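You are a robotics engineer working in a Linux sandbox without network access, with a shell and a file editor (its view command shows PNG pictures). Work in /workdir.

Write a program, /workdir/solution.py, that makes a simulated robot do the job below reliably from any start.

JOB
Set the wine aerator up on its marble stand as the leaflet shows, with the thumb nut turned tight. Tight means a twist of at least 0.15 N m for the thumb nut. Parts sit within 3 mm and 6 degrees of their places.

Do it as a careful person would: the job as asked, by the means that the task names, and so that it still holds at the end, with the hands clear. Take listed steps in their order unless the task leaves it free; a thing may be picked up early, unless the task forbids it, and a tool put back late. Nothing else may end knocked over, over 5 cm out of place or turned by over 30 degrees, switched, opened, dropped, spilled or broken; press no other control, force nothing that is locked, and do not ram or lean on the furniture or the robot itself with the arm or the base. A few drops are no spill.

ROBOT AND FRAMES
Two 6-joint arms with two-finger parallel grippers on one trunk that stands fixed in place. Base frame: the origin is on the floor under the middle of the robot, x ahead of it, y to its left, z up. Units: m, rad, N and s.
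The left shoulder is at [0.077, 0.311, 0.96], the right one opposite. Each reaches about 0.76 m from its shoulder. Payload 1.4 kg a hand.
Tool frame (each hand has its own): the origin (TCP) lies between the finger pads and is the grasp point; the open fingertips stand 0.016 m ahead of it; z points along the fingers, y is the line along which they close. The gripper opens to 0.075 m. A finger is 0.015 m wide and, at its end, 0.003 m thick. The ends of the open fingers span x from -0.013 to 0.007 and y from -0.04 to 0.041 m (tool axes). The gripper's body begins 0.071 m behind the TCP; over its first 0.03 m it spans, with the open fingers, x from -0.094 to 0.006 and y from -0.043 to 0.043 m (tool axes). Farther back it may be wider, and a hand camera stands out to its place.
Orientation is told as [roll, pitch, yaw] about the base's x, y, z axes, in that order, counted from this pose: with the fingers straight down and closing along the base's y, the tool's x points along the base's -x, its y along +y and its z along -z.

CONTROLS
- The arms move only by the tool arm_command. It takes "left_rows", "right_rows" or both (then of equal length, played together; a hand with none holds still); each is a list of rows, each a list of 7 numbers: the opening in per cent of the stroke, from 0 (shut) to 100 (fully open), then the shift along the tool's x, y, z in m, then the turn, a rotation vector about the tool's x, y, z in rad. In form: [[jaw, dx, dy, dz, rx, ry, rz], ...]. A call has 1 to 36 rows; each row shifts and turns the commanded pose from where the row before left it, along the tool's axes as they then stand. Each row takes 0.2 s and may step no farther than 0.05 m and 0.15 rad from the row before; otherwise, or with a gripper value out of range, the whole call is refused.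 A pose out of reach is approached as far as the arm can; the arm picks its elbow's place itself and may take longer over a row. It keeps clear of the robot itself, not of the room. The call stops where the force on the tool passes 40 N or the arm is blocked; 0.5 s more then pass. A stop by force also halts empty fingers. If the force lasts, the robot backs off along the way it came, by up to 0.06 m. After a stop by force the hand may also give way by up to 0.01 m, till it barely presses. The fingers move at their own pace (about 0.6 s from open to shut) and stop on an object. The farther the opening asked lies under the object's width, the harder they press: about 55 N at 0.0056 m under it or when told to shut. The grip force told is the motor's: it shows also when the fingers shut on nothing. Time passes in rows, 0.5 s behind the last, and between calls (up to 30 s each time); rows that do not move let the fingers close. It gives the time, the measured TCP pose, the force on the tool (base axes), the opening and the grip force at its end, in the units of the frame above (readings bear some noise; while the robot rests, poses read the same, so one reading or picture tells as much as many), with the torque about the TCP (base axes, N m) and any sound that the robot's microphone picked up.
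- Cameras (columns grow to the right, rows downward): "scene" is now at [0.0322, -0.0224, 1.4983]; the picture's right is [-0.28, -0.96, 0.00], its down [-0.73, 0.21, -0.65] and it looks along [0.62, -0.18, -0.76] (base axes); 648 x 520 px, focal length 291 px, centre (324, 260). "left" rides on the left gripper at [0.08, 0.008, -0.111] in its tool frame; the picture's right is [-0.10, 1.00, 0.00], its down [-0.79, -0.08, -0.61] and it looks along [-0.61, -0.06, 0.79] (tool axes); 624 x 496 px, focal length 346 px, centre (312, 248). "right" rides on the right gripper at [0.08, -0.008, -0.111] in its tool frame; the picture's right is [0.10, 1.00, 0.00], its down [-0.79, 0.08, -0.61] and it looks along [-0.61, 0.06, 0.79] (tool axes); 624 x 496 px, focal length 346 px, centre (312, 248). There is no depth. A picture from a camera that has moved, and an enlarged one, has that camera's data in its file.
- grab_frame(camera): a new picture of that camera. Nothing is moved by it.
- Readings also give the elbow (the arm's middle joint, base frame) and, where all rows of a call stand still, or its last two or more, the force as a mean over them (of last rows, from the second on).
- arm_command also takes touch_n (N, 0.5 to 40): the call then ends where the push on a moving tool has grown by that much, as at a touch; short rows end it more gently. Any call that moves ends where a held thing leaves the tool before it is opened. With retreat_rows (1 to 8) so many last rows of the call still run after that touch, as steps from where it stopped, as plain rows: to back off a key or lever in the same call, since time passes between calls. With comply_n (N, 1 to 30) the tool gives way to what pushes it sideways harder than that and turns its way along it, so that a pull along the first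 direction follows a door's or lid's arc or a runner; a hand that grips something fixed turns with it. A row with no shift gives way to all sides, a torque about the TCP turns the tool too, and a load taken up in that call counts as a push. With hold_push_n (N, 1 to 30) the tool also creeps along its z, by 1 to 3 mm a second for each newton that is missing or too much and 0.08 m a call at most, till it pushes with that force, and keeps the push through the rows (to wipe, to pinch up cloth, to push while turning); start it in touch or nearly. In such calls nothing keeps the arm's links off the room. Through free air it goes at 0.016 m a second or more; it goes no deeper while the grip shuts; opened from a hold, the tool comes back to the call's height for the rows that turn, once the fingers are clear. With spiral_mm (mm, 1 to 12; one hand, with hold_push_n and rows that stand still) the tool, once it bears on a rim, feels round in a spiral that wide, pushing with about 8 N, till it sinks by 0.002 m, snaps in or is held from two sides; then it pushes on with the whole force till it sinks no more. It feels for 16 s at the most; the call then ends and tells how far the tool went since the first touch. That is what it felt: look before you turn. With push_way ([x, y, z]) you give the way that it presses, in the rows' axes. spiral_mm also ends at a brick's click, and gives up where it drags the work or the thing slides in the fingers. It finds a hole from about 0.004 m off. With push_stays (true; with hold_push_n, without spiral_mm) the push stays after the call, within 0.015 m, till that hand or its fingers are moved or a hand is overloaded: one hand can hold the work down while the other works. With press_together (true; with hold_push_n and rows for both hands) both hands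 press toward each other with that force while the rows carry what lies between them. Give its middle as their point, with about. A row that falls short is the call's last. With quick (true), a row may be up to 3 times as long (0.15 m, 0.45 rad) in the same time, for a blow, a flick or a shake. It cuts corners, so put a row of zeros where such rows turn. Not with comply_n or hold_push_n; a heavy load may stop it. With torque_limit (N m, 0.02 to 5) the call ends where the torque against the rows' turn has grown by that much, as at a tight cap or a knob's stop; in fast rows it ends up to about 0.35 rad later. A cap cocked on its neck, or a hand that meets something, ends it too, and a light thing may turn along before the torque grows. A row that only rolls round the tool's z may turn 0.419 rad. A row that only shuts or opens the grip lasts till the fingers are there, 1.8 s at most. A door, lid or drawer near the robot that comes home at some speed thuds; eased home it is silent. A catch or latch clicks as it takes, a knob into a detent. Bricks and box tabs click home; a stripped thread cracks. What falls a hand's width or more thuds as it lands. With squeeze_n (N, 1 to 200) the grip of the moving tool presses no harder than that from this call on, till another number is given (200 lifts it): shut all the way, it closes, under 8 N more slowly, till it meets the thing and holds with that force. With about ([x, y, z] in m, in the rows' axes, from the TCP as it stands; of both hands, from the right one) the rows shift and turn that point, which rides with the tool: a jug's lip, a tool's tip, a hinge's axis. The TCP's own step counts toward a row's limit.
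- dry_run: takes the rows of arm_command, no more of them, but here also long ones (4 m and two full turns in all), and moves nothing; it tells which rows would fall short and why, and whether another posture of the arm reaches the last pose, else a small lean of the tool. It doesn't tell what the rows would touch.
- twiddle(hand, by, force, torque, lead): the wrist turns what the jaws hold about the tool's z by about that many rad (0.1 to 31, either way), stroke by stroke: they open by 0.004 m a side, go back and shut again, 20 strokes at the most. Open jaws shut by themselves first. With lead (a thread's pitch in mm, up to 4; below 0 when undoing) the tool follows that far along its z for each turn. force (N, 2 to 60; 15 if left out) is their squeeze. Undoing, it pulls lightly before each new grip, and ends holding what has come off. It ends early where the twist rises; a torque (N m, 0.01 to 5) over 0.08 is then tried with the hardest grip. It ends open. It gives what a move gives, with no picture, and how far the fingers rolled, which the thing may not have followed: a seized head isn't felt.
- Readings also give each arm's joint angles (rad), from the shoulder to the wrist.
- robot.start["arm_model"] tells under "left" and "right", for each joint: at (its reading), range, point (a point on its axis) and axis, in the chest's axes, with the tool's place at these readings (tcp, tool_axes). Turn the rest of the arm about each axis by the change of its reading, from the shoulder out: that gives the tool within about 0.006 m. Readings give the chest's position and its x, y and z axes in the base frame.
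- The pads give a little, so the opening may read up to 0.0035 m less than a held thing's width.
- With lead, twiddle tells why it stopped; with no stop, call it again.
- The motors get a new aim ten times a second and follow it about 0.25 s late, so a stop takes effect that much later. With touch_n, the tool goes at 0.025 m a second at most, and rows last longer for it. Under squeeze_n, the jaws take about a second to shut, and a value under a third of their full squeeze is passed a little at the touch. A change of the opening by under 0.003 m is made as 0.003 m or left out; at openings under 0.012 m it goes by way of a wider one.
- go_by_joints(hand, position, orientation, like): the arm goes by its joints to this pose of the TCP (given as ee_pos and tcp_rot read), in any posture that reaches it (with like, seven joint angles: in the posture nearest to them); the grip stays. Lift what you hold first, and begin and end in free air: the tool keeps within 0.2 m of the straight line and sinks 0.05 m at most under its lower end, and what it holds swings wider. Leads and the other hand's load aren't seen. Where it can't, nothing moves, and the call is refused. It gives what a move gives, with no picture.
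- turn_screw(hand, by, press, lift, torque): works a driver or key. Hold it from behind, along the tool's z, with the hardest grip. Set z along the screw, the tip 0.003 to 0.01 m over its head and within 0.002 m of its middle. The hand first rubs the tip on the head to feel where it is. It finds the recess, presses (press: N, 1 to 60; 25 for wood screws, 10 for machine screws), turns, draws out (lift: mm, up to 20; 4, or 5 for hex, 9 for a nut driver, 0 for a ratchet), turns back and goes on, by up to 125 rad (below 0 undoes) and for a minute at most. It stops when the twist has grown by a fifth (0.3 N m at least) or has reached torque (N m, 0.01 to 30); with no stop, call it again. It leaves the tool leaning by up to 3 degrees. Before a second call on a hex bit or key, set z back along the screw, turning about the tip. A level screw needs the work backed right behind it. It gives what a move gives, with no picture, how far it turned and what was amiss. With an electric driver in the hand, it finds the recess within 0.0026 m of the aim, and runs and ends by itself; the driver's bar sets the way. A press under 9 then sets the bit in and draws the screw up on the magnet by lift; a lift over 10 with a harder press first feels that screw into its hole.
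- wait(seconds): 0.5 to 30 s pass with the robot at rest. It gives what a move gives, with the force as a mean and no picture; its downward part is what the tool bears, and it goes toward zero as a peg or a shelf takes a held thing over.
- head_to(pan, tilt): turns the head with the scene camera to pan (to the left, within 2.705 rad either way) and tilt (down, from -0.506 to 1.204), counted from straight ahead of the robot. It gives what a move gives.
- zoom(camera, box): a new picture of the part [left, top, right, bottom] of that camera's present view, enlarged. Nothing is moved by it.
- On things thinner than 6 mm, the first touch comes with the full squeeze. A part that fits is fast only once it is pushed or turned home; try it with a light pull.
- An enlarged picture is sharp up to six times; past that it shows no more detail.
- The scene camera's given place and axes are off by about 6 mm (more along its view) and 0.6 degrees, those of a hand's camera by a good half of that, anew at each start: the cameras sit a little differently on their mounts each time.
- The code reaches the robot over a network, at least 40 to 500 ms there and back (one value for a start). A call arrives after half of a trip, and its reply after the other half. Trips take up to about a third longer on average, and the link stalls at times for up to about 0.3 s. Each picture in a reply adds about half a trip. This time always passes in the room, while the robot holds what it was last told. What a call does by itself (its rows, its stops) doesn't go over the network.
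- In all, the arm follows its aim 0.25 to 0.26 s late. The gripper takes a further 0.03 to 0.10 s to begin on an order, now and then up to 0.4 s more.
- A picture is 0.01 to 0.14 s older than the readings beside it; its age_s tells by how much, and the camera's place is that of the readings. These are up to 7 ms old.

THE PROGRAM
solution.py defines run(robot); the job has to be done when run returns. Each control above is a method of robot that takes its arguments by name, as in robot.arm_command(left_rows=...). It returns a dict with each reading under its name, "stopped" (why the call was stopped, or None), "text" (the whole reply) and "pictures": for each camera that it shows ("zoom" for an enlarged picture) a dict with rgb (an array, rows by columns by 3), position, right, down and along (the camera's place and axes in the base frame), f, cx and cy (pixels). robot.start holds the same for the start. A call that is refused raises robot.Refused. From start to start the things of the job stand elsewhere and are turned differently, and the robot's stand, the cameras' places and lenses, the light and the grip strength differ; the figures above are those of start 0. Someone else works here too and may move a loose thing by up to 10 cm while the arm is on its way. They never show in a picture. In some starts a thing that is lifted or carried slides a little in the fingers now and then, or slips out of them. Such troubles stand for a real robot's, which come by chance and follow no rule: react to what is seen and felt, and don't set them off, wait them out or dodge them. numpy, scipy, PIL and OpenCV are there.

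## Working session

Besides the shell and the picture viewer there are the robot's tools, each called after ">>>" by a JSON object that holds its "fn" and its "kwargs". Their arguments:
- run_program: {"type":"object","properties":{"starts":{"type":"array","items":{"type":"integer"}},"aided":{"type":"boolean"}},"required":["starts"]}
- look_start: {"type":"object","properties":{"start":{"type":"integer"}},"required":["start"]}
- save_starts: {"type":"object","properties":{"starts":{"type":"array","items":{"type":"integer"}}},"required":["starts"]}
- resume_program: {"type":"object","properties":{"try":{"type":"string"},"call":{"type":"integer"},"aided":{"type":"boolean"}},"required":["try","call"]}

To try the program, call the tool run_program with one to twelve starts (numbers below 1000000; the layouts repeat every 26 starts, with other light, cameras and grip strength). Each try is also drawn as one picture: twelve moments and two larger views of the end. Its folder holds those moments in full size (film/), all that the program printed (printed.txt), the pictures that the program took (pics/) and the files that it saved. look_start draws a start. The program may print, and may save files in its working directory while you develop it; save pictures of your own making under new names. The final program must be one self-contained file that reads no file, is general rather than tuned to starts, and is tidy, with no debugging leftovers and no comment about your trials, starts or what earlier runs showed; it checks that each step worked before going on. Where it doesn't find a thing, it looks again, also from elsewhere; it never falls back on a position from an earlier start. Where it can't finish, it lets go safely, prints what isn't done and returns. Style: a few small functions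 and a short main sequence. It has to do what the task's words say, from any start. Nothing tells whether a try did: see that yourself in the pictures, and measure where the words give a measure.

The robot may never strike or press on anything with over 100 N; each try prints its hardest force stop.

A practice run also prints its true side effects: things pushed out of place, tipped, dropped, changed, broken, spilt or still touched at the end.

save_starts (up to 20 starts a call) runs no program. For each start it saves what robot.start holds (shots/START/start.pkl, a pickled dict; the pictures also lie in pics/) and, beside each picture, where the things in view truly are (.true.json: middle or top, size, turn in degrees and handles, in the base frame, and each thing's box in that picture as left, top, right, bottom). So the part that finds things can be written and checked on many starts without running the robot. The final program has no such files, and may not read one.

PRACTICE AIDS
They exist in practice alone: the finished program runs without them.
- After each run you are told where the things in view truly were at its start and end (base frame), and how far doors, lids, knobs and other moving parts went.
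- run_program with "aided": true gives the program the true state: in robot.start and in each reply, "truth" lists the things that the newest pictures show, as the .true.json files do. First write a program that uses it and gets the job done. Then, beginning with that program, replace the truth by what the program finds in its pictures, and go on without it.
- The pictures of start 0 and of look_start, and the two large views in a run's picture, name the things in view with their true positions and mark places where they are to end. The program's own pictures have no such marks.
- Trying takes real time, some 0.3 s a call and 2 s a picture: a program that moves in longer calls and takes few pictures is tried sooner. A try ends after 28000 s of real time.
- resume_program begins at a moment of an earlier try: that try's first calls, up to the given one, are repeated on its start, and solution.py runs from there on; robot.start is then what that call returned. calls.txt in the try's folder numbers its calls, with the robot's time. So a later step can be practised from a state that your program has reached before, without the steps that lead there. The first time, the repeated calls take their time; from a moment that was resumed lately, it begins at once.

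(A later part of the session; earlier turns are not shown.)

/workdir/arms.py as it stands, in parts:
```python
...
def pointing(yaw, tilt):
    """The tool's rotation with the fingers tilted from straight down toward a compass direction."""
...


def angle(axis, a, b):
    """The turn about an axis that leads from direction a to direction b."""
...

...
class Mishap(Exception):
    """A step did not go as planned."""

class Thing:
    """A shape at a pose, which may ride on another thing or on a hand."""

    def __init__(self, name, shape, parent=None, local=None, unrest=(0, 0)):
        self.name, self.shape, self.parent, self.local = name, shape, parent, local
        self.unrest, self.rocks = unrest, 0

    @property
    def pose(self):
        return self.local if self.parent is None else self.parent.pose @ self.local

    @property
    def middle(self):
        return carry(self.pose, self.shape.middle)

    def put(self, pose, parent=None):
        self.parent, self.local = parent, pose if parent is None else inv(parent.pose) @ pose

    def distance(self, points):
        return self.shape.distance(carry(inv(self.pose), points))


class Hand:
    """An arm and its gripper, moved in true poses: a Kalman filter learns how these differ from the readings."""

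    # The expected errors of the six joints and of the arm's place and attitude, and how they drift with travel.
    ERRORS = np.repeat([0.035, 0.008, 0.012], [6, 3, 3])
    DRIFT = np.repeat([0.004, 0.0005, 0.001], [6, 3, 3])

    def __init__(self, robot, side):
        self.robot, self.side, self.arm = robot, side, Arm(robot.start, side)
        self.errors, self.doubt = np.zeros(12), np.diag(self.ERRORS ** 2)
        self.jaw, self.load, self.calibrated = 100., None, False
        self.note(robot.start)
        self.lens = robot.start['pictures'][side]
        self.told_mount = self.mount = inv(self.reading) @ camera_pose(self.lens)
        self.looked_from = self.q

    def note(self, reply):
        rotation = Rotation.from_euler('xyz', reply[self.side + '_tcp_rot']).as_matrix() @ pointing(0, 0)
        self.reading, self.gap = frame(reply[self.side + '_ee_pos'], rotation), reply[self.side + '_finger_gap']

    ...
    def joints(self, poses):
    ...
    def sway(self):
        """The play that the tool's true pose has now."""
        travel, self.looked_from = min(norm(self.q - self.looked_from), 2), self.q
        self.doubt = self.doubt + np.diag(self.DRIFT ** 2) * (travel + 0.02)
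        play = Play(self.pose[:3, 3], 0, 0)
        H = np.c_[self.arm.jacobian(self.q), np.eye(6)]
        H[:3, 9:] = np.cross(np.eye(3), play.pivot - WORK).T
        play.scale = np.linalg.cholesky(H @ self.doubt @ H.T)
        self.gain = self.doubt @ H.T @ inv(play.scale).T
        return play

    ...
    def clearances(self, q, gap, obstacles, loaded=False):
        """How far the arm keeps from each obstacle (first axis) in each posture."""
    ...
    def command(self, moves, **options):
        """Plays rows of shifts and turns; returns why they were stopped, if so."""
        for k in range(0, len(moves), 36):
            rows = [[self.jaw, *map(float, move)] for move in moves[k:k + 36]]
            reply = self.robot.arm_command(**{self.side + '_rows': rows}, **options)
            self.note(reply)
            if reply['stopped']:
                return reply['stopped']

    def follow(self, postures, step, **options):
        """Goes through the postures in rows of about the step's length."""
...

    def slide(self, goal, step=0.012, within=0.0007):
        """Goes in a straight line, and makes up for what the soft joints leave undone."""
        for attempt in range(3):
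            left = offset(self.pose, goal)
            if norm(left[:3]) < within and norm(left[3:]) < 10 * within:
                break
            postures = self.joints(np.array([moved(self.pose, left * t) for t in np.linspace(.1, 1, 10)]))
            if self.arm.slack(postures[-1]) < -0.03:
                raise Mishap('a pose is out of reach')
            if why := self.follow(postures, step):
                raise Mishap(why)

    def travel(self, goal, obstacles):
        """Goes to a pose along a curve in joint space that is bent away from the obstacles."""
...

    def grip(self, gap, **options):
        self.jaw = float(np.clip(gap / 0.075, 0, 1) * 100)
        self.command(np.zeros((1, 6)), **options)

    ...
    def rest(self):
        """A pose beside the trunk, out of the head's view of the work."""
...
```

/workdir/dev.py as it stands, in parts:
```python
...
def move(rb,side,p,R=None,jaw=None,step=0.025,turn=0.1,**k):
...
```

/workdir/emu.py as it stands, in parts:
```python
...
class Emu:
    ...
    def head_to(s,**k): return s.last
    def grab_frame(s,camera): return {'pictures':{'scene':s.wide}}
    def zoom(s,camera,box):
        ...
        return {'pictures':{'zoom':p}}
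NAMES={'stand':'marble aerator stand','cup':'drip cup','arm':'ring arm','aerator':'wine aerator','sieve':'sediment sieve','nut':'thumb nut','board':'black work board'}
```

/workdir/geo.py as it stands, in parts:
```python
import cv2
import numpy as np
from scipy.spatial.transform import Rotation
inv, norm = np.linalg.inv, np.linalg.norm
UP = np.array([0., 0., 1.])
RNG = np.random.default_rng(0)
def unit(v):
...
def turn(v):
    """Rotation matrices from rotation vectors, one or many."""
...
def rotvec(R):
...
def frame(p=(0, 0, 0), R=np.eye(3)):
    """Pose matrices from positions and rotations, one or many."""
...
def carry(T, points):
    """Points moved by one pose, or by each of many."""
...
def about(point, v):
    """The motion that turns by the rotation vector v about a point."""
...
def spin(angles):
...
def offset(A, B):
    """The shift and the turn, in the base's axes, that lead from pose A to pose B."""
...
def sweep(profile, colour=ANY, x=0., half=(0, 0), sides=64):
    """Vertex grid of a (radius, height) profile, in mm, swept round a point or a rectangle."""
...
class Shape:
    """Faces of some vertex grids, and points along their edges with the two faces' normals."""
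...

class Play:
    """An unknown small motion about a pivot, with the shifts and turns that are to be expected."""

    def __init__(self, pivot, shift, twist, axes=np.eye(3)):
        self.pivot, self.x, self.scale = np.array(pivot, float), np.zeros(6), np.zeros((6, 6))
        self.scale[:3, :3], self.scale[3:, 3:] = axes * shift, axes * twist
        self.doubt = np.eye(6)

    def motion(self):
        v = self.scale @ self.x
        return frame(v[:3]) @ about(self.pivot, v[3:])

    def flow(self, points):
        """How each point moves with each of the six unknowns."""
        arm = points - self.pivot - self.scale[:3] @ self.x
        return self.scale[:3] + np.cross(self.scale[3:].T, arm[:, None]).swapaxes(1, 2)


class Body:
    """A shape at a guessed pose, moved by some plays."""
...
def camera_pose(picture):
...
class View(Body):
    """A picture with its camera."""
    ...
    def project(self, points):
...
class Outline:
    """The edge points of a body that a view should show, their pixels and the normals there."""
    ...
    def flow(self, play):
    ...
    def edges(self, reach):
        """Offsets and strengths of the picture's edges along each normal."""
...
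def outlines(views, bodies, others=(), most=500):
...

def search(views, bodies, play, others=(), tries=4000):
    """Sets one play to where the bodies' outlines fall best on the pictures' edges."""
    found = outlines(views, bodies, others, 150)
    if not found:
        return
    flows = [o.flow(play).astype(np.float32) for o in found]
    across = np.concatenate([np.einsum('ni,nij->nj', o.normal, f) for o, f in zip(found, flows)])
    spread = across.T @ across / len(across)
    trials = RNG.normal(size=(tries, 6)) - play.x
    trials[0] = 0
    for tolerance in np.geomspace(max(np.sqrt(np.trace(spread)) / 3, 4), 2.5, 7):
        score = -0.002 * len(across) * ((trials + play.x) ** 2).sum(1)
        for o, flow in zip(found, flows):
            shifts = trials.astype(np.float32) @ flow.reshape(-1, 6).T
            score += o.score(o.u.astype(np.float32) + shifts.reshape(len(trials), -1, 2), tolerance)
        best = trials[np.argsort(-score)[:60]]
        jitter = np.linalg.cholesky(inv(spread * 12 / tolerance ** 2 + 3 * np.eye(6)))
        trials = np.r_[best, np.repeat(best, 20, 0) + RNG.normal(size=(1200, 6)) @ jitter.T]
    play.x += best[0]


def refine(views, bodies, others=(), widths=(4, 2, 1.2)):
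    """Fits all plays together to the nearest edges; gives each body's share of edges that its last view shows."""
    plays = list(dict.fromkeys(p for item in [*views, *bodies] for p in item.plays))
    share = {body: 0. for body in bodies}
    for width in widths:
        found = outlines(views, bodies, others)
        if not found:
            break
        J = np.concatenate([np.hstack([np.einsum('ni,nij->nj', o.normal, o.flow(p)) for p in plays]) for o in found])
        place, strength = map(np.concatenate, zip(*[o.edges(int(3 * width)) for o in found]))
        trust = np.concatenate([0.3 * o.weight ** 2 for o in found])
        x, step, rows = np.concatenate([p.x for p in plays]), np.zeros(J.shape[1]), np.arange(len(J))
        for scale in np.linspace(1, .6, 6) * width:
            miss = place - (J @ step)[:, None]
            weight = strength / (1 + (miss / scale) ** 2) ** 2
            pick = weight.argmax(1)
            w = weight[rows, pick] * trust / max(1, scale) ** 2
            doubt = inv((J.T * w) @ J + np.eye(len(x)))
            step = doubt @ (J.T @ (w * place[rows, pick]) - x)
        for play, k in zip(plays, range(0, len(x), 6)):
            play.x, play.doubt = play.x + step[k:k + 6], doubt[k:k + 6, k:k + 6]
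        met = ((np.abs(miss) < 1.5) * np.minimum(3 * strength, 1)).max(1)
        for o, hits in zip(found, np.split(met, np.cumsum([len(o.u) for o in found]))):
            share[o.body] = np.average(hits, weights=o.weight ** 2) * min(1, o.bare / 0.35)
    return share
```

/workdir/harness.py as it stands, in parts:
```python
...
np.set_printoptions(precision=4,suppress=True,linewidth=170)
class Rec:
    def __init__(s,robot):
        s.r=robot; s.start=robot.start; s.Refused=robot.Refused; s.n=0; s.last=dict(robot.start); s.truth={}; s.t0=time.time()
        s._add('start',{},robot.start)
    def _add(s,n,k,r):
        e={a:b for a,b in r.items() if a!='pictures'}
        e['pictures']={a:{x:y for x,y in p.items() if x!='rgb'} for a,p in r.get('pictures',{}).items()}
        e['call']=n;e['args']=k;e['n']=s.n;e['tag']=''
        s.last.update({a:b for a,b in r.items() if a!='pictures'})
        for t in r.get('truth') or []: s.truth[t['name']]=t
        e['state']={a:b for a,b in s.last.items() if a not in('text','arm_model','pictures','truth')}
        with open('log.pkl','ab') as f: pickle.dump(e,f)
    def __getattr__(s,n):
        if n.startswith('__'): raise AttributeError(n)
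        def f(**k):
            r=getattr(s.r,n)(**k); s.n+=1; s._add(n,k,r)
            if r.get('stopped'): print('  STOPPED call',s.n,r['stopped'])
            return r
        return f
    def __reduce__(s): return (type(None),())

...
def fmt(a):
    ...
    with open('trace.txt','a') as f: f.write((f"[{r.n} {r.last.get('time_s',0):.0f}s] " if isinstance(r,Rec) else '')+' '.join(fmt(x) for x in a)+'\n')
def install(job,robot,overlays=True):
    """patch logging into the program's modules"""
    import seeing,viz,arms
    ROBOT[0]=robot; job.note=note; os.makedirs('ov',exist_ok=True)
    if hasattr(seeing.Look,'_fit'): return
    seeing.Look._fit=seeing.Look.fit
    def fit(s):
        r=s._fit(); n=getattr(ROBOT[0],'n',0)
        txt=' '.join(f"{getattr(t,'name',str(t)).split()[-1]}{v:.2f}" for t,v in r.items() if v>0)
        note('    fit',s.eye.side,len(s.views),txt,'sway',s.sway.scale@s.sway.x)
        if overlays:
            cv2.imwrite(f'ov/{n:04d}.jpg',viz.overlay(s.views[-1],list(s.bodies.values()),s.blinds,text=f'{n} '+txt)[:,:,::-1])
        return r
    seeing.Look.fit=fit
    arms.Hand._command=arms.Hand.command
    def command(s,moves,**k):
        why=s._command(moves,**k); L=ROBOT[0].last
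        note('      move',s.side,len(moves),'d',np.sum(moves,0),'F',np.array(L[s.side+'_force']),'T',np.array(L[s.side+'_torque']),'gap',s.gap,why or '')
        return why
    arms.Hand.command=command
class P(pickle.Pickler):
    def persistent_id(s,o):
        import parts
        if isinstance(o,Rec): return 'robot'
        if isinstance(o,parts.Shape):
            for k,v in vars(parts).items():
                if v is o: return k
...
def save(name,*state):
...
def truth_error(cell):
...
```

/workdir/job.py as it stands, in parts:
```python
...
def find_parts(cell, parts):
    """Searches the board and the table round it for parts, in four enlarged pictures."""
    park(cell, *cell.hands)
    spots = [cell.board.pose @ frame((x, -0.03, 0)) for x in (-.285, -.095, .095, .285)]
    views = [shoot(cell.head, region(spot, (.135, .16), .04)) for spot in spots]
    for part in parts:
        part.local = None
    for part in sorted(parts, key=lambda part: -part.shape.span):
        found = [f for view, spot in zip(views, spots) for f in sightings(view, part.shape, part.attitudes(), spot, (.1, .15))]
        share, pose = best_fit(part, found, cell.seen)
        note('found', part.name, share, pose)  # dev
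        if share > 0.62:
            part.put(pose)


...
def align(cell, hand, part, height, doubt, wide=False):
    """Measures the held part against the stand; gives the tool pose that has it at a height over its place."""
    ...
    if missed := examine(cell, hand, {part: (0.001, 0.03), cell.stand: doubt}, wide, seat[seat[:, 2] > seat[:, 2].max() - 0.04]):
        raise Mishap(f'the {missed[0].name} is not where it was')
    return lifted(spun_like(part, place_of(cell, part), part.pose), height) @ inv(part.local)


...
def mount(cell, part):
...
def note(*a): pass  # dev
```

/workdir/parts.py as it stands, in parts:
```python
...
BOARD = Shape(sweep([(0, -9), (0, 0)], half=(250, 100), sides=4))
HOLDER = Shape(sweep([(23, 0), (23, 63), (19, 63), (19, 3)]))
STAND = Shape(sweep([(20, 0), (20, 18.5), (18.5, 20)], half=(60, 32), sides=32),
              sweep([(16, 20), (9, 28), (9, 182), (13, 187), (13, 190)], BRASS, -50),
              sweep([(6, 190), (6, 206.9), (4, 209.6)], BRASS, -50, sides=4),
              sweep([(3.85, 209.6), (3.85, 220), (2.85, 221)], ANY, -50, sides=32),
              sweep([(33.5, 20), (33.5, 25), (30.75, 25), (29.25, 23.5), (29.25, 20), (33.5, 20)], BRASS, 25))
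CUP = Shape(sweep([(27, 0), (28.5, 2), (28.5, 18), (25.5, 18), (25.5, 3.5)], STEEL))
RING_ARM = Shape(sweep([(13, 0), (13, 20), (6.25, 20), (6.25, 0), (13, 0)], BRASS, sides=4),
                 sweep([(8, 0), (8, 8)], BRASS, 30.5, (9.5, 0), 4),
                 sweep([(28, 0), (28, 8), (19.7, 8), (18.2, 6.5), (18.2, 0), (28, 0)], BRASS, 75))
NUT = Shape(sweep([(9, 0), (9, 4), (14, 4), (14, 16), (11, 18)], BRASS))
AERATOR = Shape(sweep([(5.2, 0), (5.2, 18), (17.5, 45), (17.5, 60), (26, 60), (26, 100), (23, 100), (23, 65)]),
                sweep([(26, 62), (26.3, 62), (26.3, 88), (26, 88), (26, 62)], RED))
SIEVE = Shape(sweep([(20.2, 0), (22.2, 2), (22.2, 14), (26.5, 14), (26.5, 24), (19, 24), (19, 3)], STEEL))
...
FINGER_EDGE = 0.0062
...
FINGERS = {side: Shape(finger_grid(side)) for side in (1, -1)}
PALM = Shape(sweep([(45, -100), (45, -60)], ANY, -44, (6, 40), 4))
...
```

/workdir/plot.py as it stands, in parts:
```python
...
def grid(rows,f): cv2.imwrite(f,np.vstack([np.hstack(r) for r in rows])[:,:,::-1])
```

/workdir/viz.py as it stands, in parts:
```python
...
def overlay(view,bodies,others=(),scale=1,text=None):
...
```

```bash
cd /workdir && mkdir -p old && cp geo.py parts.py arms.py seeing.py job.py harness.py old/ && mv cal?.py models.py t1.py t2.py t4.py old/
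python3 - <<'EOF'
s=open('geo.py').read()
a=s.index('class Play:'); b=s.index('    def motion(self):')
s=s[:a]+'''class Play:
    """An unknown small motion about a pivot, with the shifts and turns that are to be expected."""

    def __init__(self, pivot, shift=1., twist=1., axes=np.eye(3)):
        self.pivot, self.x, self.scale = np.array(pivot, float), np.zeros(6), np.zeros((6, 6))
        self.scale[:3, :3], self.scale[3:, 3:] = axes * shift, axes * twist
        self.doubt = np.eye(6)

'''+s[b:]
a=s.index('def refine(')
s=s[:a]+'''def refine(views, bodies, others=(), widths=(4, 2, 1.2)):
    """Fits all plays together to the nearest edges; gives the outlines, each with the points that meet an edge."""
    plays = list(dict.fromkeys(p for item in [*views, *bodies] for p in item.plays))
    for width in widths:
        found = outlines(views, bodies, others)
        if not found:
            return []
        J = np.concatenate([np.hstack([np.einsum('ni,nij->nj', o.normal, o.flow(p)) for p in plays]) for o in found])
        place, strength = map(np.concatenate, zip(*[o.edges(int(3 * width)) for o in found]))
        trust = np.concatenate([0.3 * o.weight ** 2 for o in found])
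        x, step, rows = np.concatenate([p.x for p in plays]), np.zeros(J.shape[1]), np.arange(len(J))
        for scale in np.linspace(1, .6, 6) * width:
            miss = place - (J @ step)[:, None]
            weight = strength / (1 + (miss / scale) ** 2) ** 2
            pick = weight.argmax(1)
            w = weight[rows, pick] * trust / max(1, scale) ** 2
            doubt = inv((J.T * w) @ J + np.eye(len(x)))
            step = doubt @ (J.T @ (w * place[rows, pick]) - x)
        for play, k in zip(plays, range(0, len(x), 6)):
            play.x, play.doubt = play.x + step[k:k + 6], doubt[k:k + 6, k:k + 6]
    met = ((np.abs(miss) < 1.5) * np.minimum(3 * strength, 1)).max(1)
    for o, hits in zip(found, np.split(met, np.cumsum([len(o.u) for o in found]))):
        o.hits = hits
    return found


def share(found):
    """The share of the outlines that the pictures show; what is mostly hidden counts for less."""
    whole = sum((o.weight ** 2).sum() * max(1, 0.35 / o.bare) for o in found)
    return sum(o.hits @ o.weight ** 2 for o in found) / (whole + 1)
'''
open('geo.py','w').write(s)

s=open('arms.py').read()
a=s.index('class Thing:'); b=s.index('class Hand:')
s=s[:a]+'''class Thing:
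    """A shape at a pose, which may ride on another thing or on a hand."""

    def __init__(self, name, shape, parent=None, local=None):
        self.name, self.shape, self.parent, self.local = name, shape, parent, local

    @property
    def pose(self):
        return self.local if self.parent is None else self.parent.pose @ self.local

    @property
    def middle(self):
        return carry(self.pose, self.shape.middle)

    @property
    def hull(self):
        return carry(self.pose, self.shape.hull)

    def put(self, pose, parent=None):
        self.parent, self.local = parent, pose if parent is None else inv(parent.pose) @ pose

    def distance(self, points):
        return self.shape.distance(carry(inv(self.pose), points))

    def play(self, shift, twist):
        """How it may have moved by about so much, as far as what it rests on allows."""
        return Play(self.middle, (shift, shift, 0), (0, 0, twist))

    def attitudes(self):
        """The ways in which it may rest."""
        return [np.eye(4)]


'''+s[b:]
s=s.replace('''    def note(self, reply):
        rotation''','''    def read(self, reply):
        rotation''').replace('self.note(','self.read(')
s=s.replace('''    # The expected errors of the six''','''    ZOOM = 3
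    # The expected errors of the six''')
s=s.replace("play = Play(self.pose[:3, 3], 0, 0)","play = Play(self.pose[:3, 3])")
s=s.replace('''    def slide(self, goal, step=0.012, within=0.0007):
        """Goes in a straight line, and makes up for what the soft joints leave undone."""
        for attempt in range(3):''','''    def slide(self, goal, step=0.012, within=0.003, tries=2):
        """Goes in a straight line, and makes up for what the soft joints leave undone."""
        for attempt in range(tries):''')
open('arms.py','w').write(s)
EOF
cat > seeing.py <<'EOF'
from arms import *


class Head:
    """The scene camera; the first fit settles how it sits on its mount."""

    ZOOM, side = 6, 'scene'

    def __init__(self, robot):
        self.robot, self.mount, self.unsure = robot, np.eye(4), 1

    def aim(self, pan, tilt):
        self.robot.head_to(pan=pan, tilt=tilt)
        self.lens = self.robot.grab_frame(camera='scene')['pictures']['scene']
        self.pose = camera_pose(self.lens)

    def sway(self):
        return Play(self.pose[:3, 3], 0.006 * self.unsure, 0.01 * self.unsure)

    def learn(self, play):
        self.mount, self.unsure = inv(self.pose) @ play.motion() @ self.pose @ self.mount, 0


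def shoot(eye, points=None, margin=0.):
    """A view from a camera, enlarged round the points if there are any."""
    if points is None:
        picture = eye.robot.grab_frame(camera=eye.side)['pictures'][eye.side]
    else:
        lens = View(eye.lens, eye.pose @ eye.mount)
        u = lens.project((points[:, None] + margin * np.r_[np.eye(3), -np.eye(3)]).reshape(-1, 3)).clip(0, lens.size)
        half = lens.size / 2 * max((np.ptp(u, axis=0) / lens.size).max(), 1 / eye.ZOOM)
        middle = np.clip((u.min(0) + u.max(0)) / 2, half, lens.size - half)
        picture = eye.robot.zoom(camera=eye.side, box=np.r_[middle - half, middle + half].tolist())['pictures']['zoom']
    if isinstance(eye, Hand):
        eye.reading = camera_pose(picture) @ inv(eye.told_mount)
    return View(picture, eye.pose @ eye.mount)


class Look:
    """A picture, and the poses of the camera and of the things that fit it best."""

    STILL = (0.0005, 0.005)

    def __init__(self, cell, eye, view, doubts):
        self.eye, self.view, self.doubts, self.sway = eye, view, doubts, eye.sway()
        view.plays, self.bodies, plays = [self.sway], {}, {eye: [self.sway]}
        for thing in cell.seen:
            plays[thing] = [*plays.get(thing.parent, []), thing.play(*doubts.get(thing, self.STILL))]
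            self.bodies[thing] = Body(thing.shape, thing.pose, *plays[thing])
        self.grippers = {hand: [Body(shape, hand.pose @ frame((0, side * hand.gap / 2, 0)), *plays.get(hand, []))
                                for side, shape in (*FINGERS.items(), (0, PALM))] for hand in cell.hands}
        self.scene = [*self.bodies.values(), *sum(self.grippers.values(), [])]

    def family(self, thing):
        """The bodies of a thing and of all that rides on it."""
        return [body for body in self.bodies.values() if self.bodies[thing].plays[-1] in body.plays]

    def seek(self):
        """Searches for the camera's own pose by all that it sees, then for each thing that is in doubt."""
        if isinstance(self.eye, Hand):
            search([self.view], list(self.bodies.values()), self.sway, self.scene)
        for thing, body in self.bodies.items():
            if thing in self.doubts:
                search([self.view], self.family(thing), body.plays[-1], self.scene)

    def fit(self, *more):
        """Fits everything together; gives the things in doubt that the picture does not show."""
        self.found = refine([self.view], [*self.bodies.values(), *more], self.scene)
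        return [thing for thing in self.doubts if share([o for o in self.found if o.body in self.family(thing)]) < 0.5]

    def accept(self):
        self.eye.learn(self.sway)
        for thing, body in self.bodies.items():
            if thing in self.doubts:
                thing.put(body.pose, thing.parent)


def examine(cell, eye, doubts, points=None):
    """Measures things, each with its expected shift and turn, and looks more widely if one is not there."""
    points = np.concatenate([thing.hull for thing in doubts]) if points is None else points
    for scale in (1, 3):
        wider = {thing: np.multiply(doubt, scale) for thing, doubt in doubts.items()}
        look = Look(cell, eye, shoot(eye, points, 0.004 + 10 * max(shift for shift, _ in wider.values())), wider)
        look.seek()
        if not (missed := look.fit()):
            return look.accept()
    raise Mishap(f'the {missed[0].name} is not where it was')


def sightings(view, shape, attitudes, spot, half):
    """Scores and poses at which a shape, slid about a spot in each attitude, fits the picture best."""
    step = np.clip(shape.span * 0.03, 0.002, 0.006)
    slides = np.mgrid[-half[0]:half[0]:step, -half[1]:half[1]:step, :1].reshape(3, -1).T @ spot[:3, :3].T
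    shifts = (slides @ view.pose[:3, :3]).astype(np.float32)
    tolerance, found = 1.2 * step * view.f / norm((inv(view.pose) @ spot)[:3, 3]), []
    for attitude in attitudes:
        o = Outline(view, Body(shape, spot @ attitude), (), 50, False)
        points = carry(inv(view.pose), o.points).astype(np.float32) + shifts[:, None]
        score = o.score(view.centre.astype(np.float32) + view.f * points[..., :2] / points[..., 2:], tolerance)
        for _ in range(3):
            k = score.argmax()
            found.append((score[k] / (o.weight.sum() + 1e-6), view, frame(slides[k]) @ spot @ attitude))
            score[norm(slides - slides[k], axis=1) < 0.025] = 0
    return found


def best_fit(thing, found, others):
    """Fits the most promising sightings that are not other things; gives the best share of edges and its pose."""
    tried, best = [], (0, None)
    for _, view, pose in sorted(found, key=lambda item: -item[0]):
        middle = carry(pose, thing.shape.middle)
        taken = thing.shape is not BOARD and any(o.distance(middle) < 0.002 for o in others if o.shape is not BOARD)
        if taken or any(norm(offset(pose, old) * np.repeat([100, 2], 3)) < 1 for old in tried):
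            continue
        tried.append(pose)
        rocks = 0.2 * (thing.shape.span < 0.15 and thing.shape is not HOLDER)
        body = Body(thing.shape, pose, Play(middle, (.003, .003, 0), (rocks, rocks, .06)))
        search([view], [body], body.plays[0], others, 1000)
        best = max(best, (share(refine([view], [body], others)), body.pose), key=lambda item: item[0])
        if len(tried) == 5 or best[0] > 0.85:
            break
    return best
EOF
sed -i 's/def search(views, bodies, play, others=(), tries=4000)/def search(views, bodies, play, others=(), tries=2000)/' geo.py
```

```text
(no output)
```

```bash
cd /workdir && ls old && wc -l geo.py arms.py seeing.py job.py && grep -n "def share\|def refine\|class Play" geo.py && grep -n "def read\|def slide\|ZOOM\|def play" arms.py && head -5 seeing.py && tail -3 seeing.py && diff -q job.py old/job.py
```

```text
arms.py
cal1.py
cal2.py
cal3.py
cal4.py
cal5.py
geo.py
harness.py
job.py
models.py
parts.py
seeing.py
t1.py
t2.py
t4.py
  326 geo.py
  241 arms.py
  122 seeing.py
  353 job.py
 1042 total
123:class Play:
297:def refine(views, bodies, others=(), widths=(4, 2, 1.2)):
323:def share(found):
98:    def play(self, shift, twist):
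110:    ZOOM = 3
124:    def read(self, reply):
201:    def slide(self, goal, step=0.012, within=0.003, tries=2):
from arms import *


class Head:
    """The scene camera; the first fit settles how it sits on its mount."""
        if len(tried) == 5 or best[0] > 0.85:
            break
    return best
```

```bash
cd /workdir && cat > cell.py <<'EOF'
from seeing import *

TABLE_HEIGHT = 0.77
PAD, FINGERTIP = np.array([-0.002, 0, 0.006]), np.array([FINGER_EDGE, 0, 0.016])
YAWS, TILTS = np.radians(np.arange(0, 360, 15)), np.radians([15, 25, 33, 40, 47])
ALL_ROUND = spin(np.radians(np.arange(0, 360, 8)))


def lifted(pose, height):
    return frame(np.multiply.outer(height, UP)) @ pose


def backed(pose, length=0.055):
    return pose @ frame(np.multiply.outer(-length, UP))


def grasps(yaws, tilts, lows):
    """Tool poses with the pads on the z axis and the fingertips at low heights, by yaw and by kind."""
    yaw, tilt, low = (grid.reshape(len(yaws), -1) for grid in np.meshgrid(yaws, tilts, lows, indexing='ij'))
    R = pointing(yaw, tilt)
    return frame(np.dstack([-(R @ PAD)[..., :2], low - (R @ FINGERTIP)[..., 2]]), R)


class Part(Thing):
    """A part with its place on a base, the depth of that seat, and how it is gripped (mm and N)."""

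    def __init__(self, name, shape, base, place, depth, width, lows, squeeze, thread=0):
        super().__init__(name, shape)
        self.base, self.place, self.depth, self.thread = base, frame(np.divide(place, 1000)), depth / 1000, thread / 1000
        self.width, self.opening, self.squeeze = width / 1000, min(width + 22, 75) / 1000, squeeze
        self.round, self.rise = shape is not RING_ARM, max(self.depth + 0.015, 0.03)
        self.grasps = grasps(YAWS if self.round else YAWS[::6], TILTS, np.divide(lows, 1000))

    @property
    def home(self):
        return self.base.pose @ self.place

    @property
    def mounted(self):
        return self.parent is self.base

    def play(self, shift, twist):
        if isinstance(self.parent, Hand):
            tool = self.parent.pose
            return Play(tool[:3, 3], shift * np.array([1, .5, 1]), twist * np.array([.3, 1, .3]), tool[:3, :3])
        if self.mounted:
            return Play(self.pose[:3, 3], shift * np.array([.3, .3, 1]), twist)
        return Play(self.middle, shift, twist)

    def attitudes(self):
        middle = self.shape.middle
        if not self.round:
            return ALL_ROUND @ frame(middle * [-1, -1, 0])
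        return [np.eye(4), *about(middle, 0.45 * spin(YAWS[::4])[:, :3, 0])]

    def spun(self, pose):
        """A pose, turned about the part's axis to come nearest to its present one if it is round."""
        return pose @ spin(angle(UP, np.eye(3)[0], (inv(pose) @ self.pose)[:3, 0])) if self.round else pose


def block(name, x, y, z, parent=None, turned=np.eye(4)):
    """A box to keep out of, by its bounds in mm."""
    shape = Shape(sweep([(0, 0), (0, 1)], half=(1, 1), sides=4))
    shape.blocks = np.array([[0, np.ptp(x) / 2, np.ptp(y) / 2, 0, *z]]) / 1000
    return Thing(name, shape, parent, turned @ frame((np.mean(x) / 1000, np.mean(y) / 1000, 0)))


class Cell:
    """The robot's head and hands, and all that is known of the things on the table."""

    def __init__(self, robot):
        self.head, self.hands = Head(robot), [Hand(robot, side) for side in ('left', 'right')]
        self.board, self.stand, self.holder = Thing('board', BOARD), Thing('stand', STAND), Thing('holder', HOLDER)
        self.cup = Part('drip cup', CUP, self.stand, (25, 0, 20), 5, 57, [7.5], 30)
        self.ring_arm = Part('ring arm', RING_ARM, self.stand, (-50, 0, 190), 31, 26, [3.5, 10.5], 50)
        self.nut = Part('thumb nut', NUT, self.stand, (-50, 0, 210), 11, 28, [4, 7], 30, thread=7)
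        self.aerator = Part('aerator', AERATOR, self.ring_arm, (75, 0, -52), 60, 52.6, [66], 30)
        self.sieve = Part('sieve', SIEVE, self.aerator, (0, 0, 86), 14, 53, [15.5], 30)
        self.parts = [self.cup, self.ring_arm, self.nut, self.aerator, self.sieve]
        self.threaded = self.tight = False
        self.room = [block('table', (-900, 900), (-900, 900), (-500, -9), self.board),
                     block('leaflet', (-900, 900), (0, 900), (-100, 600), self.board,
                           frame((0, 0.105, -0.009), turn((-0.62, 0, 0)))),
                     block('trunk', (-300, 160), (-220, 220), (0, 900))]

    @property
    def seen(self):
        return [thing for thing in (self.board, self.stand, self.holder, *self.parts) if thing.local is not None]

    def other(self, hand):
        return self.hands[hand is self.hands[0]]

    def obstacles(self, hand, *but):
        return [thing for thing in (*self.seen, *self.room, self.other(hand))
                if thing is not hand.load and thing not in but]


# ---------------------------------------------------------------- finding things

def park(cell):
    """Takes the hands out of the head's view; a loaded one waits over the table."""
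    for hand in cell.hands:
        goal = hand.perch if hand.load else hand.rest
        if norm(offset(hand.pose, goal)) > 0.1:
            unknown = [block('work', (380, 900), (-900, 900), (0, 1050)), cell.other(hand)]
            hand.travel(goal, unknown if cell.board.local is None else cell.obstacles(hand))


def region(spot, half, height):
    return carry(spot, [(x * half[0], y * half[1], z) for x in (-1, 1) for y in (-1, 1) for z in (0, height)])


def find_stand(cell):
    spot = frame((0.47, 0, TABLE_HEIGHT if cell.board.local is None else cell.board.pose[2, 3]))
    view = shoot(cell.head, region(spot, (.25, .35), .03))
    seen, pose = best_fit(cell.stand, sightings(view, STAND, ALL_ROUND, spot, (.22, .3)), [])
    note('found stand', seen, pose)  # dev
    if seen < 0.55:
        raise Mishap('the stand is not to be seen')
    cell.stand.put(pose)
    return view


def survey(cell):
    """Finds the stand and the board under it, and sets the head's camera by them."""
    cell.head.aim(0., 0.95)
    view, yaws = find_stand(cell), spin(np.radians(np.arange(-180, 0, 2)))
    seen, pose = best_fit(cell.board, sightings(view, BOARD, yaws, frame(cell.stand.pose[:3, 3]), (.15, .15)), [cell.stand])
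    if seen < 0.6:
        raise Mishap('the board is not to be seen')
    cell.board.put(pose)
    examine(cell, cell.head, {cell.board: (0.003, 0.01), cell.stand: (0.003, 0.02)})


def find_things(cell, things):
    """Searches the board and the table round it, in four enlarged pictures."""
    spots = [cell.board.pose @ frame((x, -0.03, 0)) for x in (-.285, -.095, .095, .285)]
    views = [shoot(cell.head, region(spot, (.135, .16), .04)) for spot in spots]
    for thing in sorted(things, key=lambda thing: -thing.shape.span):
        found = [f for view, spot in zip(views, spots) for f in sightings(view, thing.shape, thing.attitudes(), spot, (.1, .15))]
        seen, pose = best_fit(thing, found, [other for other in cell.seen if other is not thing])
        note('found', thing.name, seen, pose)  # dev
        if seen > 0.62:
            thing.put(pose)


def check_seat(part):
    """Makes sure that a part, as just measured, sits in its place; gives the height at which it stands over it."""
    off = offset(part.spun(part.home), part.pose)
    note('  seat', part.name, off)  # dev
    if norm(off[:2]) > 0.0025 or off[2] > part.thread + 0.0025 or norm(off[3:]) > 0.09:
        part.put(part.pose)
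        raise Mishap(f'the {part.name} does not sit in its place')
    height = np.clip(off[2], 0, 1.3 * part.thread)
    part.local = lifted(part.place, height) if part.round else frame(part.place[:3, 3], part.local[:3, :3])
    return height


def still_there(cell, thing):
    try:
        examine(cell, cell.head, {thing: (0.003, 0.03)})
        if thing in cell.parts and thing.mounted:
            check_seat(thing)
    except Mishap:
        return False
    return True


def take_stock(cell):
    """Checks from the head where everything is, and searches for what has gone."""
    park(cell)
    if cell.board.local is None:
        survey(cell)
    if not still_there(cell, cell.stand):
        find_stand(cell)
        examine(cell, cell.head, {cell.stand: (0.003, 0.03)})
    if not any(hand.load for hand in cell.hands):
        last = [part for part in cell.parts if part.mounted][-1:]
        loose = [part for part in cell.parts if not part.mounted or part in last and not (part is cell.nut and cell.threaded)]
        if gone := [thing for thing in (cell.holder, *loose) if thing.local is None or not still_there(cell, thing)]:
            find_things(cell, gone)


def calibrate(cell, hand):
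    """Shows the stand to a hand's camera, to learn how the arm and the camera differ from what they tell."""
    poses = frame(cell.stand.pose[:3, 3] + 0.19 * UP, pointing(YAWS, np.radians(30)))
    poses[:, :2, 3] -= 0.17 * unit(poses[:, :2, 2])
    q = hand.joints(poses)
    room = hand.clearances(q, hand.gap, cell.obstacles(hand)).min(0).clip(None, 0.05)
    for k in np.argsort(-room * 20 - hand.arm.slack(q).clip(None, 0.2) * 5 + abs(q[:, 4] - np.pi / 2))[:3]:
        hand.travel(poses[k], cell.obstacles(hand))
        view = shoot(hand)
        look = Look(cell, hand, view, {cell.stand: Look.STILL})
        look.seek()
        look.fit()
        mount, fingers = Play(view.guess[:3, 3], (.0015, .0015, .004), .004, view.guess[:3, :3]), look.grippers[hand][:2]
        view.plays.append(mount)
        search([view], fingers, mount, look.scene)
        if not look.fit(*fingers):
            hand.mount, hand.calibrated = inv(hand.pose) @ mount.motion() @ view.guess, True
            return look.accept()
    raise Mishap('the hand camera does not see the stand')


def note(*a): pass  # dev
EOF
cat > job.py <<'EOF'
from cell import *

TWIST, PITCH = 0.25, 0.00125


# ---------------------------------------------------------------- choosing grasps

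def rate(cell, hand, part, poses, rise):
    """The cost of gripping or releasing at tool poses, with a way straight up and a way back along the fingers."""
    ways = np.array([poses, backed(poses, .02), backed(poses), lifted(poses, rise / 2), lifted(poses, rise)])
    q = hand.joints(ways)
    slack, cost = hand.arm.slack(q).min(0), np.full(poses.shape[:-2], np.inf)
    near = slack > 0.04
    gaps = hand.clearances(q[:, near], part.opening, cell.obstacles(hand, part, cell.other(hand)))
    cost[near] = np.where(gaps.min((0, 1)) > 0.0005, np.exp(-gaps / 0.007).max(1).sum(0), np.inf)
    return cost + np.exp(-slack / 0.15) + 0.1 * abs(q[0, ..., 4] - np.pi / 2) + 0.1 * abs(q[0, ..., 5])


def rate_grasps(cell, hand, part, pose, spun=False):
    """The cost of each of a part's grasps when it is at a pose; if spun, at its best turn about its axis."""
    cost = rate(cell, hand, part, pose @ part.grasps, part.rise)
    return cost.min(0) + 0 * part.grasps[..., 0, 0] if spun and part.round else cost


def free_spots(cell, part, count=25):
    """Poses in which a part could be set down on the board, clear of the other things."""
    spots = RNG.uniform([-.22, -.07, 0], [.22, .06, 0], (1500, 3))
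    spots = frame(spots) @ spin(RNG.uniform(0, 2 * np.pi, len(spots))) @ frame(part.shape.middle * [-1, -1, 0])
    aboard = (abs(carry(spots, part.shape.hull)[..., :2]) < [.247, .097]).all((1, 2))
    spots = cell.board.pose @ spots[aboard]
    room = [thing.distance(carry(spots, part.shape.hull)).min(1) for thing in cell.seen if thing not in (part, cell.board)]
    return spots[np.min(room, 0) > 0.02][:count]


def plan(cell, part):
    """The best hand and grasp for taking a part to its place, and the spot for a new grasp on the way if it needs one."""
    takes = {hand: rate_grasps(cell, hand, part, part.pose) for hand in cell.hands}
    gives = {hand: rate_grasps(cell, hand, part, part.home, True) for hand in cell.hands}
    options = [(takes[hand] + gives[hand], hand, None) for hand in cell.hands]
    if min(cost.min() for cost, *_ in options) > 5 and part is not cell.aerator:
        for spot in free_spots(cell, part):
            there = {hand: rate_grasps(cell, hand, part, spot) for hand in cell.hands}
            onward = min((there[hand] + gives[hand]).min() for hand in cell.hands)
            options += [(takes[hand] + (there[hand].min(0) if part.round else there[hand]) + onward, hand, spot)
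                        for hand in cell.hands]
    cost, hand, spot = min(options, key=lambda option: option[0].min())
    if not np.isfinite(cost.min()):
        raise Mishap(f'the {part.name} cannot be gripped where it lies')
    note('plan', part.name, hand.side, cost.min(), np.unravel_index(cost.argmin(), cost.shape), spot is not None)  # dev
    return hand, part.grasps.reshape(-1, 4, 4)[cost.argmin()], spot


def best_spin(cell, hand, part, target):
    """The target, turned about its axis so that a held part is best set down at it."""
    targets = target @ spin(YAWS if part.round else YAWS[:1])
    cost = rate(cell, hand, part, targets @ inv(part.local), part.rise)
    if not np.isfinite(cost.min()):
        raise Mishap(f'the {part.name} does not lie well in the hand')
    return targets[cost.argmin()]


def stroke_of(cell, hand):
    """The grasps on the seated nut along the longest clockwise stroke that a hand can make."""
    post = cell.nut.home
    facing = angle(UP, post[:3, 0], post[:3, 3] - hand.arm.points[0])
    kinds = grasps(facing + np.radians(np.arange(70, -71, -5)), np.radians([33, 40, 47, 54]), [0.005])
    fine = (rate(cell, hand, cell.nut, post @ kinds, 0.01) < 2.5) & (hand.arm.slack(hand.joints(post @ kinds)) > 0.2)
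    runs = [run for k in range(kinds.shape[1])
            for run in np.split(kinds[:, k], 1 + np.flatnonzero(np.diff(fine[:, k])))[int(~fine[0, k])::2]]
    return max(runs, key=len, default=[])


# ---------------------------------------------------------------- handling

def approach(cell, hand, part, grasp):
    """Takes a hand, with open fingers, to a little way before a grasp."""
    if norm(offset(cell.other(hand).pose, cell.other(hand).rest)) > 0.1:
        park(cell)
    if not hand.calibrated:
        calibrate(cell, hand)
    hand.open_to(part.opening)
    hand.travel(backed(part.pose @ grasp), cell.obstacles(hand))


def pick(cell, part):
    """Takes a part up; gives the hand, and the spot for a new grasp if it needs one."""
    if part.local is None:
        raise Mishap(f'the {part.name} is not to be seen')
    hand, grasp, spot = plan(cell, part)
    for _ in range(3):
        approach(cell, hand, part, grasp)
        examine(cell, hand, {part: (0.007, 0.15)})
        near = norm(offset(hand.pose, backed(part.pose @ grasp)) * np.repeat([30, 3], 3)) < 1
        if near and rate(cell, hand, part, part.pose @ grasp[None], part.rise)[0] < 4:
            break
        hand, grasp, spot = plan(cell, part)
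    for length in (0.04, 0.012):
        hand.slide(backed(part.pose @ grasp, length), within=0.002)
    examine(cell, hand, {part: (0.0015, 0.03)})
    hand.slide(part.pose @ grasp, 0.006, 0.001)
    hand.grip(0, squeeze_n=part.squeeze)
    note('gripped', hand.gap)  # dev
    if abs(hand.gap - part.width) > 0.005:
        hand.grip(part.opening)
        raise Mishap(f'the fingers missed the {part.name}')
    part.put(part.pose, hand)
    hand.load, hand.perch = part, lifted(hand.pose, part.rise)
    hand.slide(hand.perch, tries=1)
    examine(cell, hand, {part: (0.002, 0.05)})
    return hand, spot


def align(cell, hand, part, shift):
    """Measures the held part against its base; gives the tool pose that has it in its place."""
    doubts = {part.base: (0.0007, 0.01), cell.stand: (shift, 6 * shift), part: (0.001, 0.03)}
    examine(cell, hand, doubts, np.r_[part.hull, carry(part.home, part.shape.hull)])
    goal = part.spun(part.home) @ inv(part.local)
    note('  left', offset(part.pose, goal @ part.local))  # dev
    return goal


def bring(cell, hand, part):
    """Brings a held part to just over the mouth of its seat."""
    hand.travel(lifted(best_spin(cell, hand, part, part.home), part.rise + 0.01) @ inv(part.local), cell.obstacles(hand))
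    goal = align(cell, hand, part, 0.003)
    for _ in range(4):
        hand.slide(lifted(goal, part.depth + 0.004), 0.008, 0, 1)
        goal = align(cell, hand, part, 0.0007)
        left = offset(part.pose, lifted(goal, part.depth + 0.004) @ part.local)
        if norm(left * [1, 1, .3, .04, .04, .04]) < 0.001:
            break
    return goal


def lower(cell, hand, part, goal):
    """Lowers a part into its seat, step by step."""
    for aim in (*np.arange(part.depth - 0.005, part.thread + 0.003, -0.012), part.thread, part.thread):
        hand.slide(lifted(goal, aim), 0.004, 0, 1)
        goal = align(cell, hand, part, 0.0005)
        height = (part.pose - goal @ part.local)[2, 3]
        if height > aim + 0.0035:
            raise Mishap(f'the {part.name} does not go in')
        if height < part.thread + 0.001:
            break


def release(hand, parent=None):
    part, hand.load = hand.load, None
    part.put(part.pose, parent)
    hand.grip(part.opening)
    hand.slide(backed(hand.pose), tries=1)


def set_down(cell, hand, part, spot):
    target = best_spin(cell, hand, part, spot)
    hand.travel(lifted(target, 0.03) @ inv(part.local), cell.obstacles(hand))
    examine(cell, hand, {part: (0.001, 0.03)})
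    hand.slide(part.spun(target) @ inv(part.local), 0.005, 0.002)
    release(hand)


def mount(cell, part):
    hand = part.parent
    if hand not in cell.hands:
        hand, spot = pick(cell, part)
        if spot is not None:
            return set_down(cell, hand, part, spot)
    lower(cell, hand, part, bring(cell, hand, part))
    release(hand, part.base)
    examine(cell, hand, {cell.stand: (0.001, 0.005), part: (0.002, 0.03)}, part.hull)
    check_seat(part)


def watch_nut(cell, hand, shift=0.001):
    """Measures the nut on its stud; gives the way that it has yet to go."""
    examine(cell, hand, {cell.stand: (shift, 5 * shift), cell.nut: (0.001, 0.005)}, cell.nut.hull)
    return check_seat(cell.nut)


def tighten(cell):
    """Turns the nut down, stroke by stroke, till it has twice stood up to the twist."""
    nut = cell.nut
    hand, stroke = max(((hand, stroke_of(cell, hand)) for hand in cell.hands), key=lambda option: len(option[1]))
    if len(stroke) < 6:
        raise Mishap('the thumb nut is out of reach')
    sink = PITCH * np.arange(len(stroke)) / 72
    approach(cell, hand, nut, stroke[0])
    watch_nut(cell, hand, 0.003)
    hand.slide(backed(nut.pose @ stroke[0], 0.015))
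    first, stops = watch_nut(cell, hand), 0
    note('stroke', hand.side, len(stroke), stroke[0])  # dev
    for count in range(900 // len(stroke)):
        hand.slide(nut.pose @ stroke[0], 0.006, 0.001)
        hand.grip(0, squeeze_n=200)
        stopped = hand.follow(hand.joints(lifted(nut.pose @ stroke, -2 * sink)), 0.025, torque_limit=TWIST)
        hand.grip(nut.width + 0.012)
        height = watch_nut(cell, hand)
        cell.threaded |= height < min(first, nut.thread) - 0.0015
        stops = stops + 1 if stopped and 'torque' in stopped and height < 0.001 else 0
        if stops == 2:
            cell.tight, cell.ring_arm.local = True, cell.ring_arm.place
            return hand.slide(backed(hand.pose), tries=1)
        reached = np.argmin(norm(rotvec(inv(hand.pose) @ nut.pose @ stroke), axis=1))
        if why := hand.follow(hand.joints(nut.pose @ stroke[reached::-1]), 0.033):
            raise Mishap(why)
        watch_nut(cell, hand)
    raise Mishap('the thumb nut does not get tight')


def withdraw(cell, hand):
    """Takes a hand clear of the work after a mishap, with what it still holds."""
    part = hand.load
    if part and abs(hand.gap - part.width) > 0.008:
        part.parent = part.local = hand.load = None
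    if hand.load:
        off = offset(part.home, part.pose)
        if norm(off[:2]) < 0.02 and off[2] < part.rise:
            hand.slide(lifted(hand.pose, part.rise - off[2]), 0.006)
    elif norm(offset(hand.pose, hand.rest)) > 0.1:
        if hand.jaw == 0:
            hand.grip(hand.gap + 0.015)
        for goal in (backed(hand.pose, 0.04), lifted(backed(hand.pose, 0.04), 0.04)):
            if hand.arm.slack(hand.joints(goal)) > 0:
                hand.slide(goal, tries=1)


def undone(cell):
    """The steps that are left, in the leaflet's order."""
    steps = [(f'place the {part.name}', not part.mounted, partial(mount, cell, part)) for part in cell.parts]
    steps.insert(3, ('tighten the thumb nut', not cell.tight, partial(tighten, cell)))
    return [(words, step) for words, left, step in steps if left]


def run(robot):
    cell, mishaps = Cell(robot), 0
    while mishaps < 8:
        try:
            take_stock(cell)
            checkpoint(cell)  # dev
            if not undone(cell):
                return
            undone(cell)[0][1]()
        except Mishap as mishap:
            print('Trying again:', mishap)
            note('MISHAP', mishap)  # dev
            mishaps += 1
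            for hand in cell.hands:
                with suppress(Mishap):
                    withdraw(cell, hand)
    with suppress(Mishap):
        park(cell)
    print('Not done:', ', '.join(words for words, _ in undone(cell)))


def checkpoint(cell): pass  # dev
EOF
python3 - <<'EOF'
s=open('geo.py').read()
s=s.replace("import cv2\n","from contextlib import suppress\nfrom functools import partial\n\nimport cv2\n",1)
open('geo.py','w').write(s)
s=open('arms.py').read()
s=s.replace('''    def grip(self, gap, **options):
        self.jaw = float(np.clip(gap / 0.075, 0, 1) * 100)
''','''    def open_to(self, gap):
        """Sets the opening that the fingers take with the next move."""
        self.jaw = float(np.clip(gap / 0.075, 0, 1) * 100)

    def grip(self, gap, **options):
        self.open_to(gap)
''')
s=s.replace("self.jaw, self.load, self.calibrated = 100., None, False","self.jaw, self.load, self.perch, self.calibrated = 100., None, None, False")
s=s.replace('''            reply = self.robot.arm_command(**{self.side + '_rows': rows}, **options)
''','''            try:
                reply = self.robot.arm_command(**{self.side + '_rows': rows}, **options)
            except self.robot.Refused as refusal:
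                raise Mishap(refusal)
''')
open('arms.py','w').write(s)

s=open('harness.py').read()
a=s.index('def install'); b=s.index('class P(')
s=s[:a]+'''def install(job,robot,overlays=True):
    """patch logging into the program's modules"""
    import seeing,viz,arms,cell
    ROBOT[0]=robot; job.note=cell.note=note; os.makedirs('ov',exist_ok=True)
    def checkpoint(c):
        truth_error(c); save(f'{robot.n}',c); note('   real',round(time.time()-robot.t0),'cpu',round(time.process_time()))
    job.checkpoint=checkpoint
    if hasattr(seeing.Look,'_fit'): return
    seeing.Look._fit=seeing.Look.fit
    def fit(s,*more):
        r=s._fit(*more); n=getattr(ROBOT[0],'n',0)
        txt=' '.join(f"{t.name.split()[-1]}{seeing.share([o for o in s.found if o.body in s.family(t)]):.2f}" for t in s.doubts)
        note('    fit',s.eye.side,f'x{s.view.f/s.eye.lens["f"]:.1f}',txt,'sway',s.sway.scale@s.sway.x,'MISSED' if r else '')
        if overlays:
            cv2.imwrite(f'ov/{n:04d}.jpg',viz.overlay(s.view,list(s.bodies.values()),s.scene,text=f'{n} '+txt)[:,:,::-1])
        return r
    seeing.Look.fit=fit
    arms.Hand._command=arms.Hand.command
    def command(s,moves,**k):
        why=s._command(moves,**k); L=ROBOT[0].last
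        note('      move',s.side,len(moves),'d',np.sum(moves,0),'F',np.array(L[s.side+'_force']),'T',np.array(L[s.side+'_torque']),'gap',s.gap,why or '')
        return why
    arms.Hand.command=command
'''+s[b:]
s=s.replace("            if r.get('stopped'): print('  STOPPED call',s.n,r['stopped'])\n","")
s=s.replace("for t in r.get('truth') or []: s.truth[t['name']]=t","""for t in r.get('truth') or []:
            o=s.truth.get(t['name'])
            if o and t['name'] in MINE and s.n and np.linalg.norm(np.subtract(o['centre'],t['centre']))>0.0035: note('  TRUE',t['name'],o['centre'],'->',t['centre'],'yaw',t['yaw'],'tilt',t['tilt'])
            s.truth[t['name']]=t""")
s=s.replace("class Rec:","MINE=('marble aerator stand','drip cup','ring arm','wine aerator','sediment sieve','thumb nut')\nclass Rec:")
open('harness.py','w').write(s)
EOF
cat > stub.py <<'EOF'
import sys; sys.path.insert(0,'/workdir')
import job, harness, traceback
def run(robot):
    robot=harness.Rec(robot); harness.install(job,robot)
    try: job.run(robot)
    except Exception: harness.note(traceback.format_exc()); print(traceback.format_exc()[-300:])
EOF
cp stub.py solution.py
cat > t3.py <<'EOF'
import job,cell as C,harness,sys,time,os
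from job import *
from emu import Emu
import arms
os.chdir('tmp')
def note(*a): print('   ',' '.join(harness.fmt(x) for x in a))
job.note=C.note=note
def fake(s,moves,**k):
    for m in moves: s.reading=s.reading@frame(m[:3],turn(m[3:]))
arms.Hand.command=fake
for n in map(int,sys.argv[1:]):
    print('start',n);rb=Emu(n);cell=Cell(rb);t=time.time()
    take_stock(cell);print(' t',time.time()-t, 'holder',None if cell.holder.local is None else (inv(cell.board.pose)@cell.holder.pose)[:3,3])
    for p in cell.parts:
        try:
            if p.local is not None: plan(cell,p)
        except Mishap as e: print(e)
        p.put(p.home,p.base)
        if p is cell.nut: print('    strokes',[len(stroke_of(cell,h)) for h in cell.hands])
    print(' t',time.time()-t)
EOF
OPENBLAS_NUM_THREADS=1 python3 t3.py 0 1 2 2>&1 | cut -c1-150
```

```text
start 0
    found stand 0.7108 p[510.9 -10.1 770. ] yaw-88.9 tilt0.0
    found ring arm 0.9026 p[518.1 211.4 769.9] yaw-90.4 tilt0.6
    found aerator 0.9014 p[ 416.8 -205.9  770. ] yaw-89.8 tilt0.3
    found holder 0.9156 p[ 422.7 -138.7  770. ] yaw-90.1 tilt0.0
    found drip cup 0.9038 p[412.8 121.6 770. ] yaw-90.0 tilt0.1
    found sieve 0.8574 p[ 518.7 -190.9  770. ] yaw-90.2 tilt0.2
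    found thumb nut 0.8474 p[371.5  -8.6 770. ] yaw-90.1 tilt2.6
 t 9.578052520751953 holder [ 0.1349 -0.0447  0.    ]
    plan drip cup right 1.101 (9,1) False
    plan ring arm left 0.5136 (1,9) False
    plan thumb nut left 0.6831 (3,9) False
    strokes [25, 21]
    plan aerator right 0.4076 (9,4) False
    plan sieve right 0.4774 (6,3) False
 t 9.760071754455566
start 1
    found stand 0.8551 p[449.5  39.2 770. ] yaw-90.6 tilt0.0
    found ring arm 0.9147 p[461.9 259.4 770.1] yaw-91.0 tilt0.5
    found aerator 0.8766 p[414.5 -88.5 770. ] yaw-91.3 tilt1.7
    found holder 0.9184 p[361.9 -89.4 770. ] yaw-90.8 tilt0.0
    found drip cup 0.9174 p[355.4 171.  770. ] yaw-90.9 tilt0.2
    found sieve 0.8332 p[ 351.2 -204.2  771.4] yaw-93.3 tilt27.8
    found thumb nut 0.7381 p[300.9 103.8 771.3] yaw-90.8 tilt31.5
 t 9.646631002426147 holder [ 0.135  -0.0444  0.    ]
    plan drip cup right 1.177 (10,1) False
    plan ring arm left 0.4816 (1,7) False
    plan thumb nut right 1.06 (15,9) False
    strokes [27, 23]
    plan aerator right 0.3221 (8,4) False
    plan sieve right 0.5667 (2,3) False
 t 9.84283709526062
start 2
    found stand 0.8342 p[476.7 -28.6 770. ] yaw-44.9 tilt0.0
    found ring arm 0.887 p[308.5 164.6 769.9] yaw46.5 tilt1.4
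    found aerator 0.8532 p[431.7 -93.7 776.8] yaw-48.0 tilt30.3
    found holder 0.9514 p[ 506.4 -179.1  770. ] yaw-43.2 tilt0.0
    found drip cup 0.7753 p[368.8  91.2 770.3] yaw-45.8 tilt15.0
    found sieve 0.8747 p[ 614.  -218.2  770. ] yaw-44.7 tilt0.7
    found thumb nut 0.7208 p[259.7  58.3 770.1] yaw-44.4 tilt8.7
 t 9.777547836303711 holder [ 0.1362 -0.0449  0.    ]
    plan drip cup right 1.669 (2,0) False
    plan ring arm left 0.9078 (0,3) False
    plan thumb nut right 0.8143 (8,5) False
    strokes [27, 25]
    plan aerator right 0.6574 (8,3) False
    plan sieve right 0.4162 (4,3) False
 t 9.992601871490479
```

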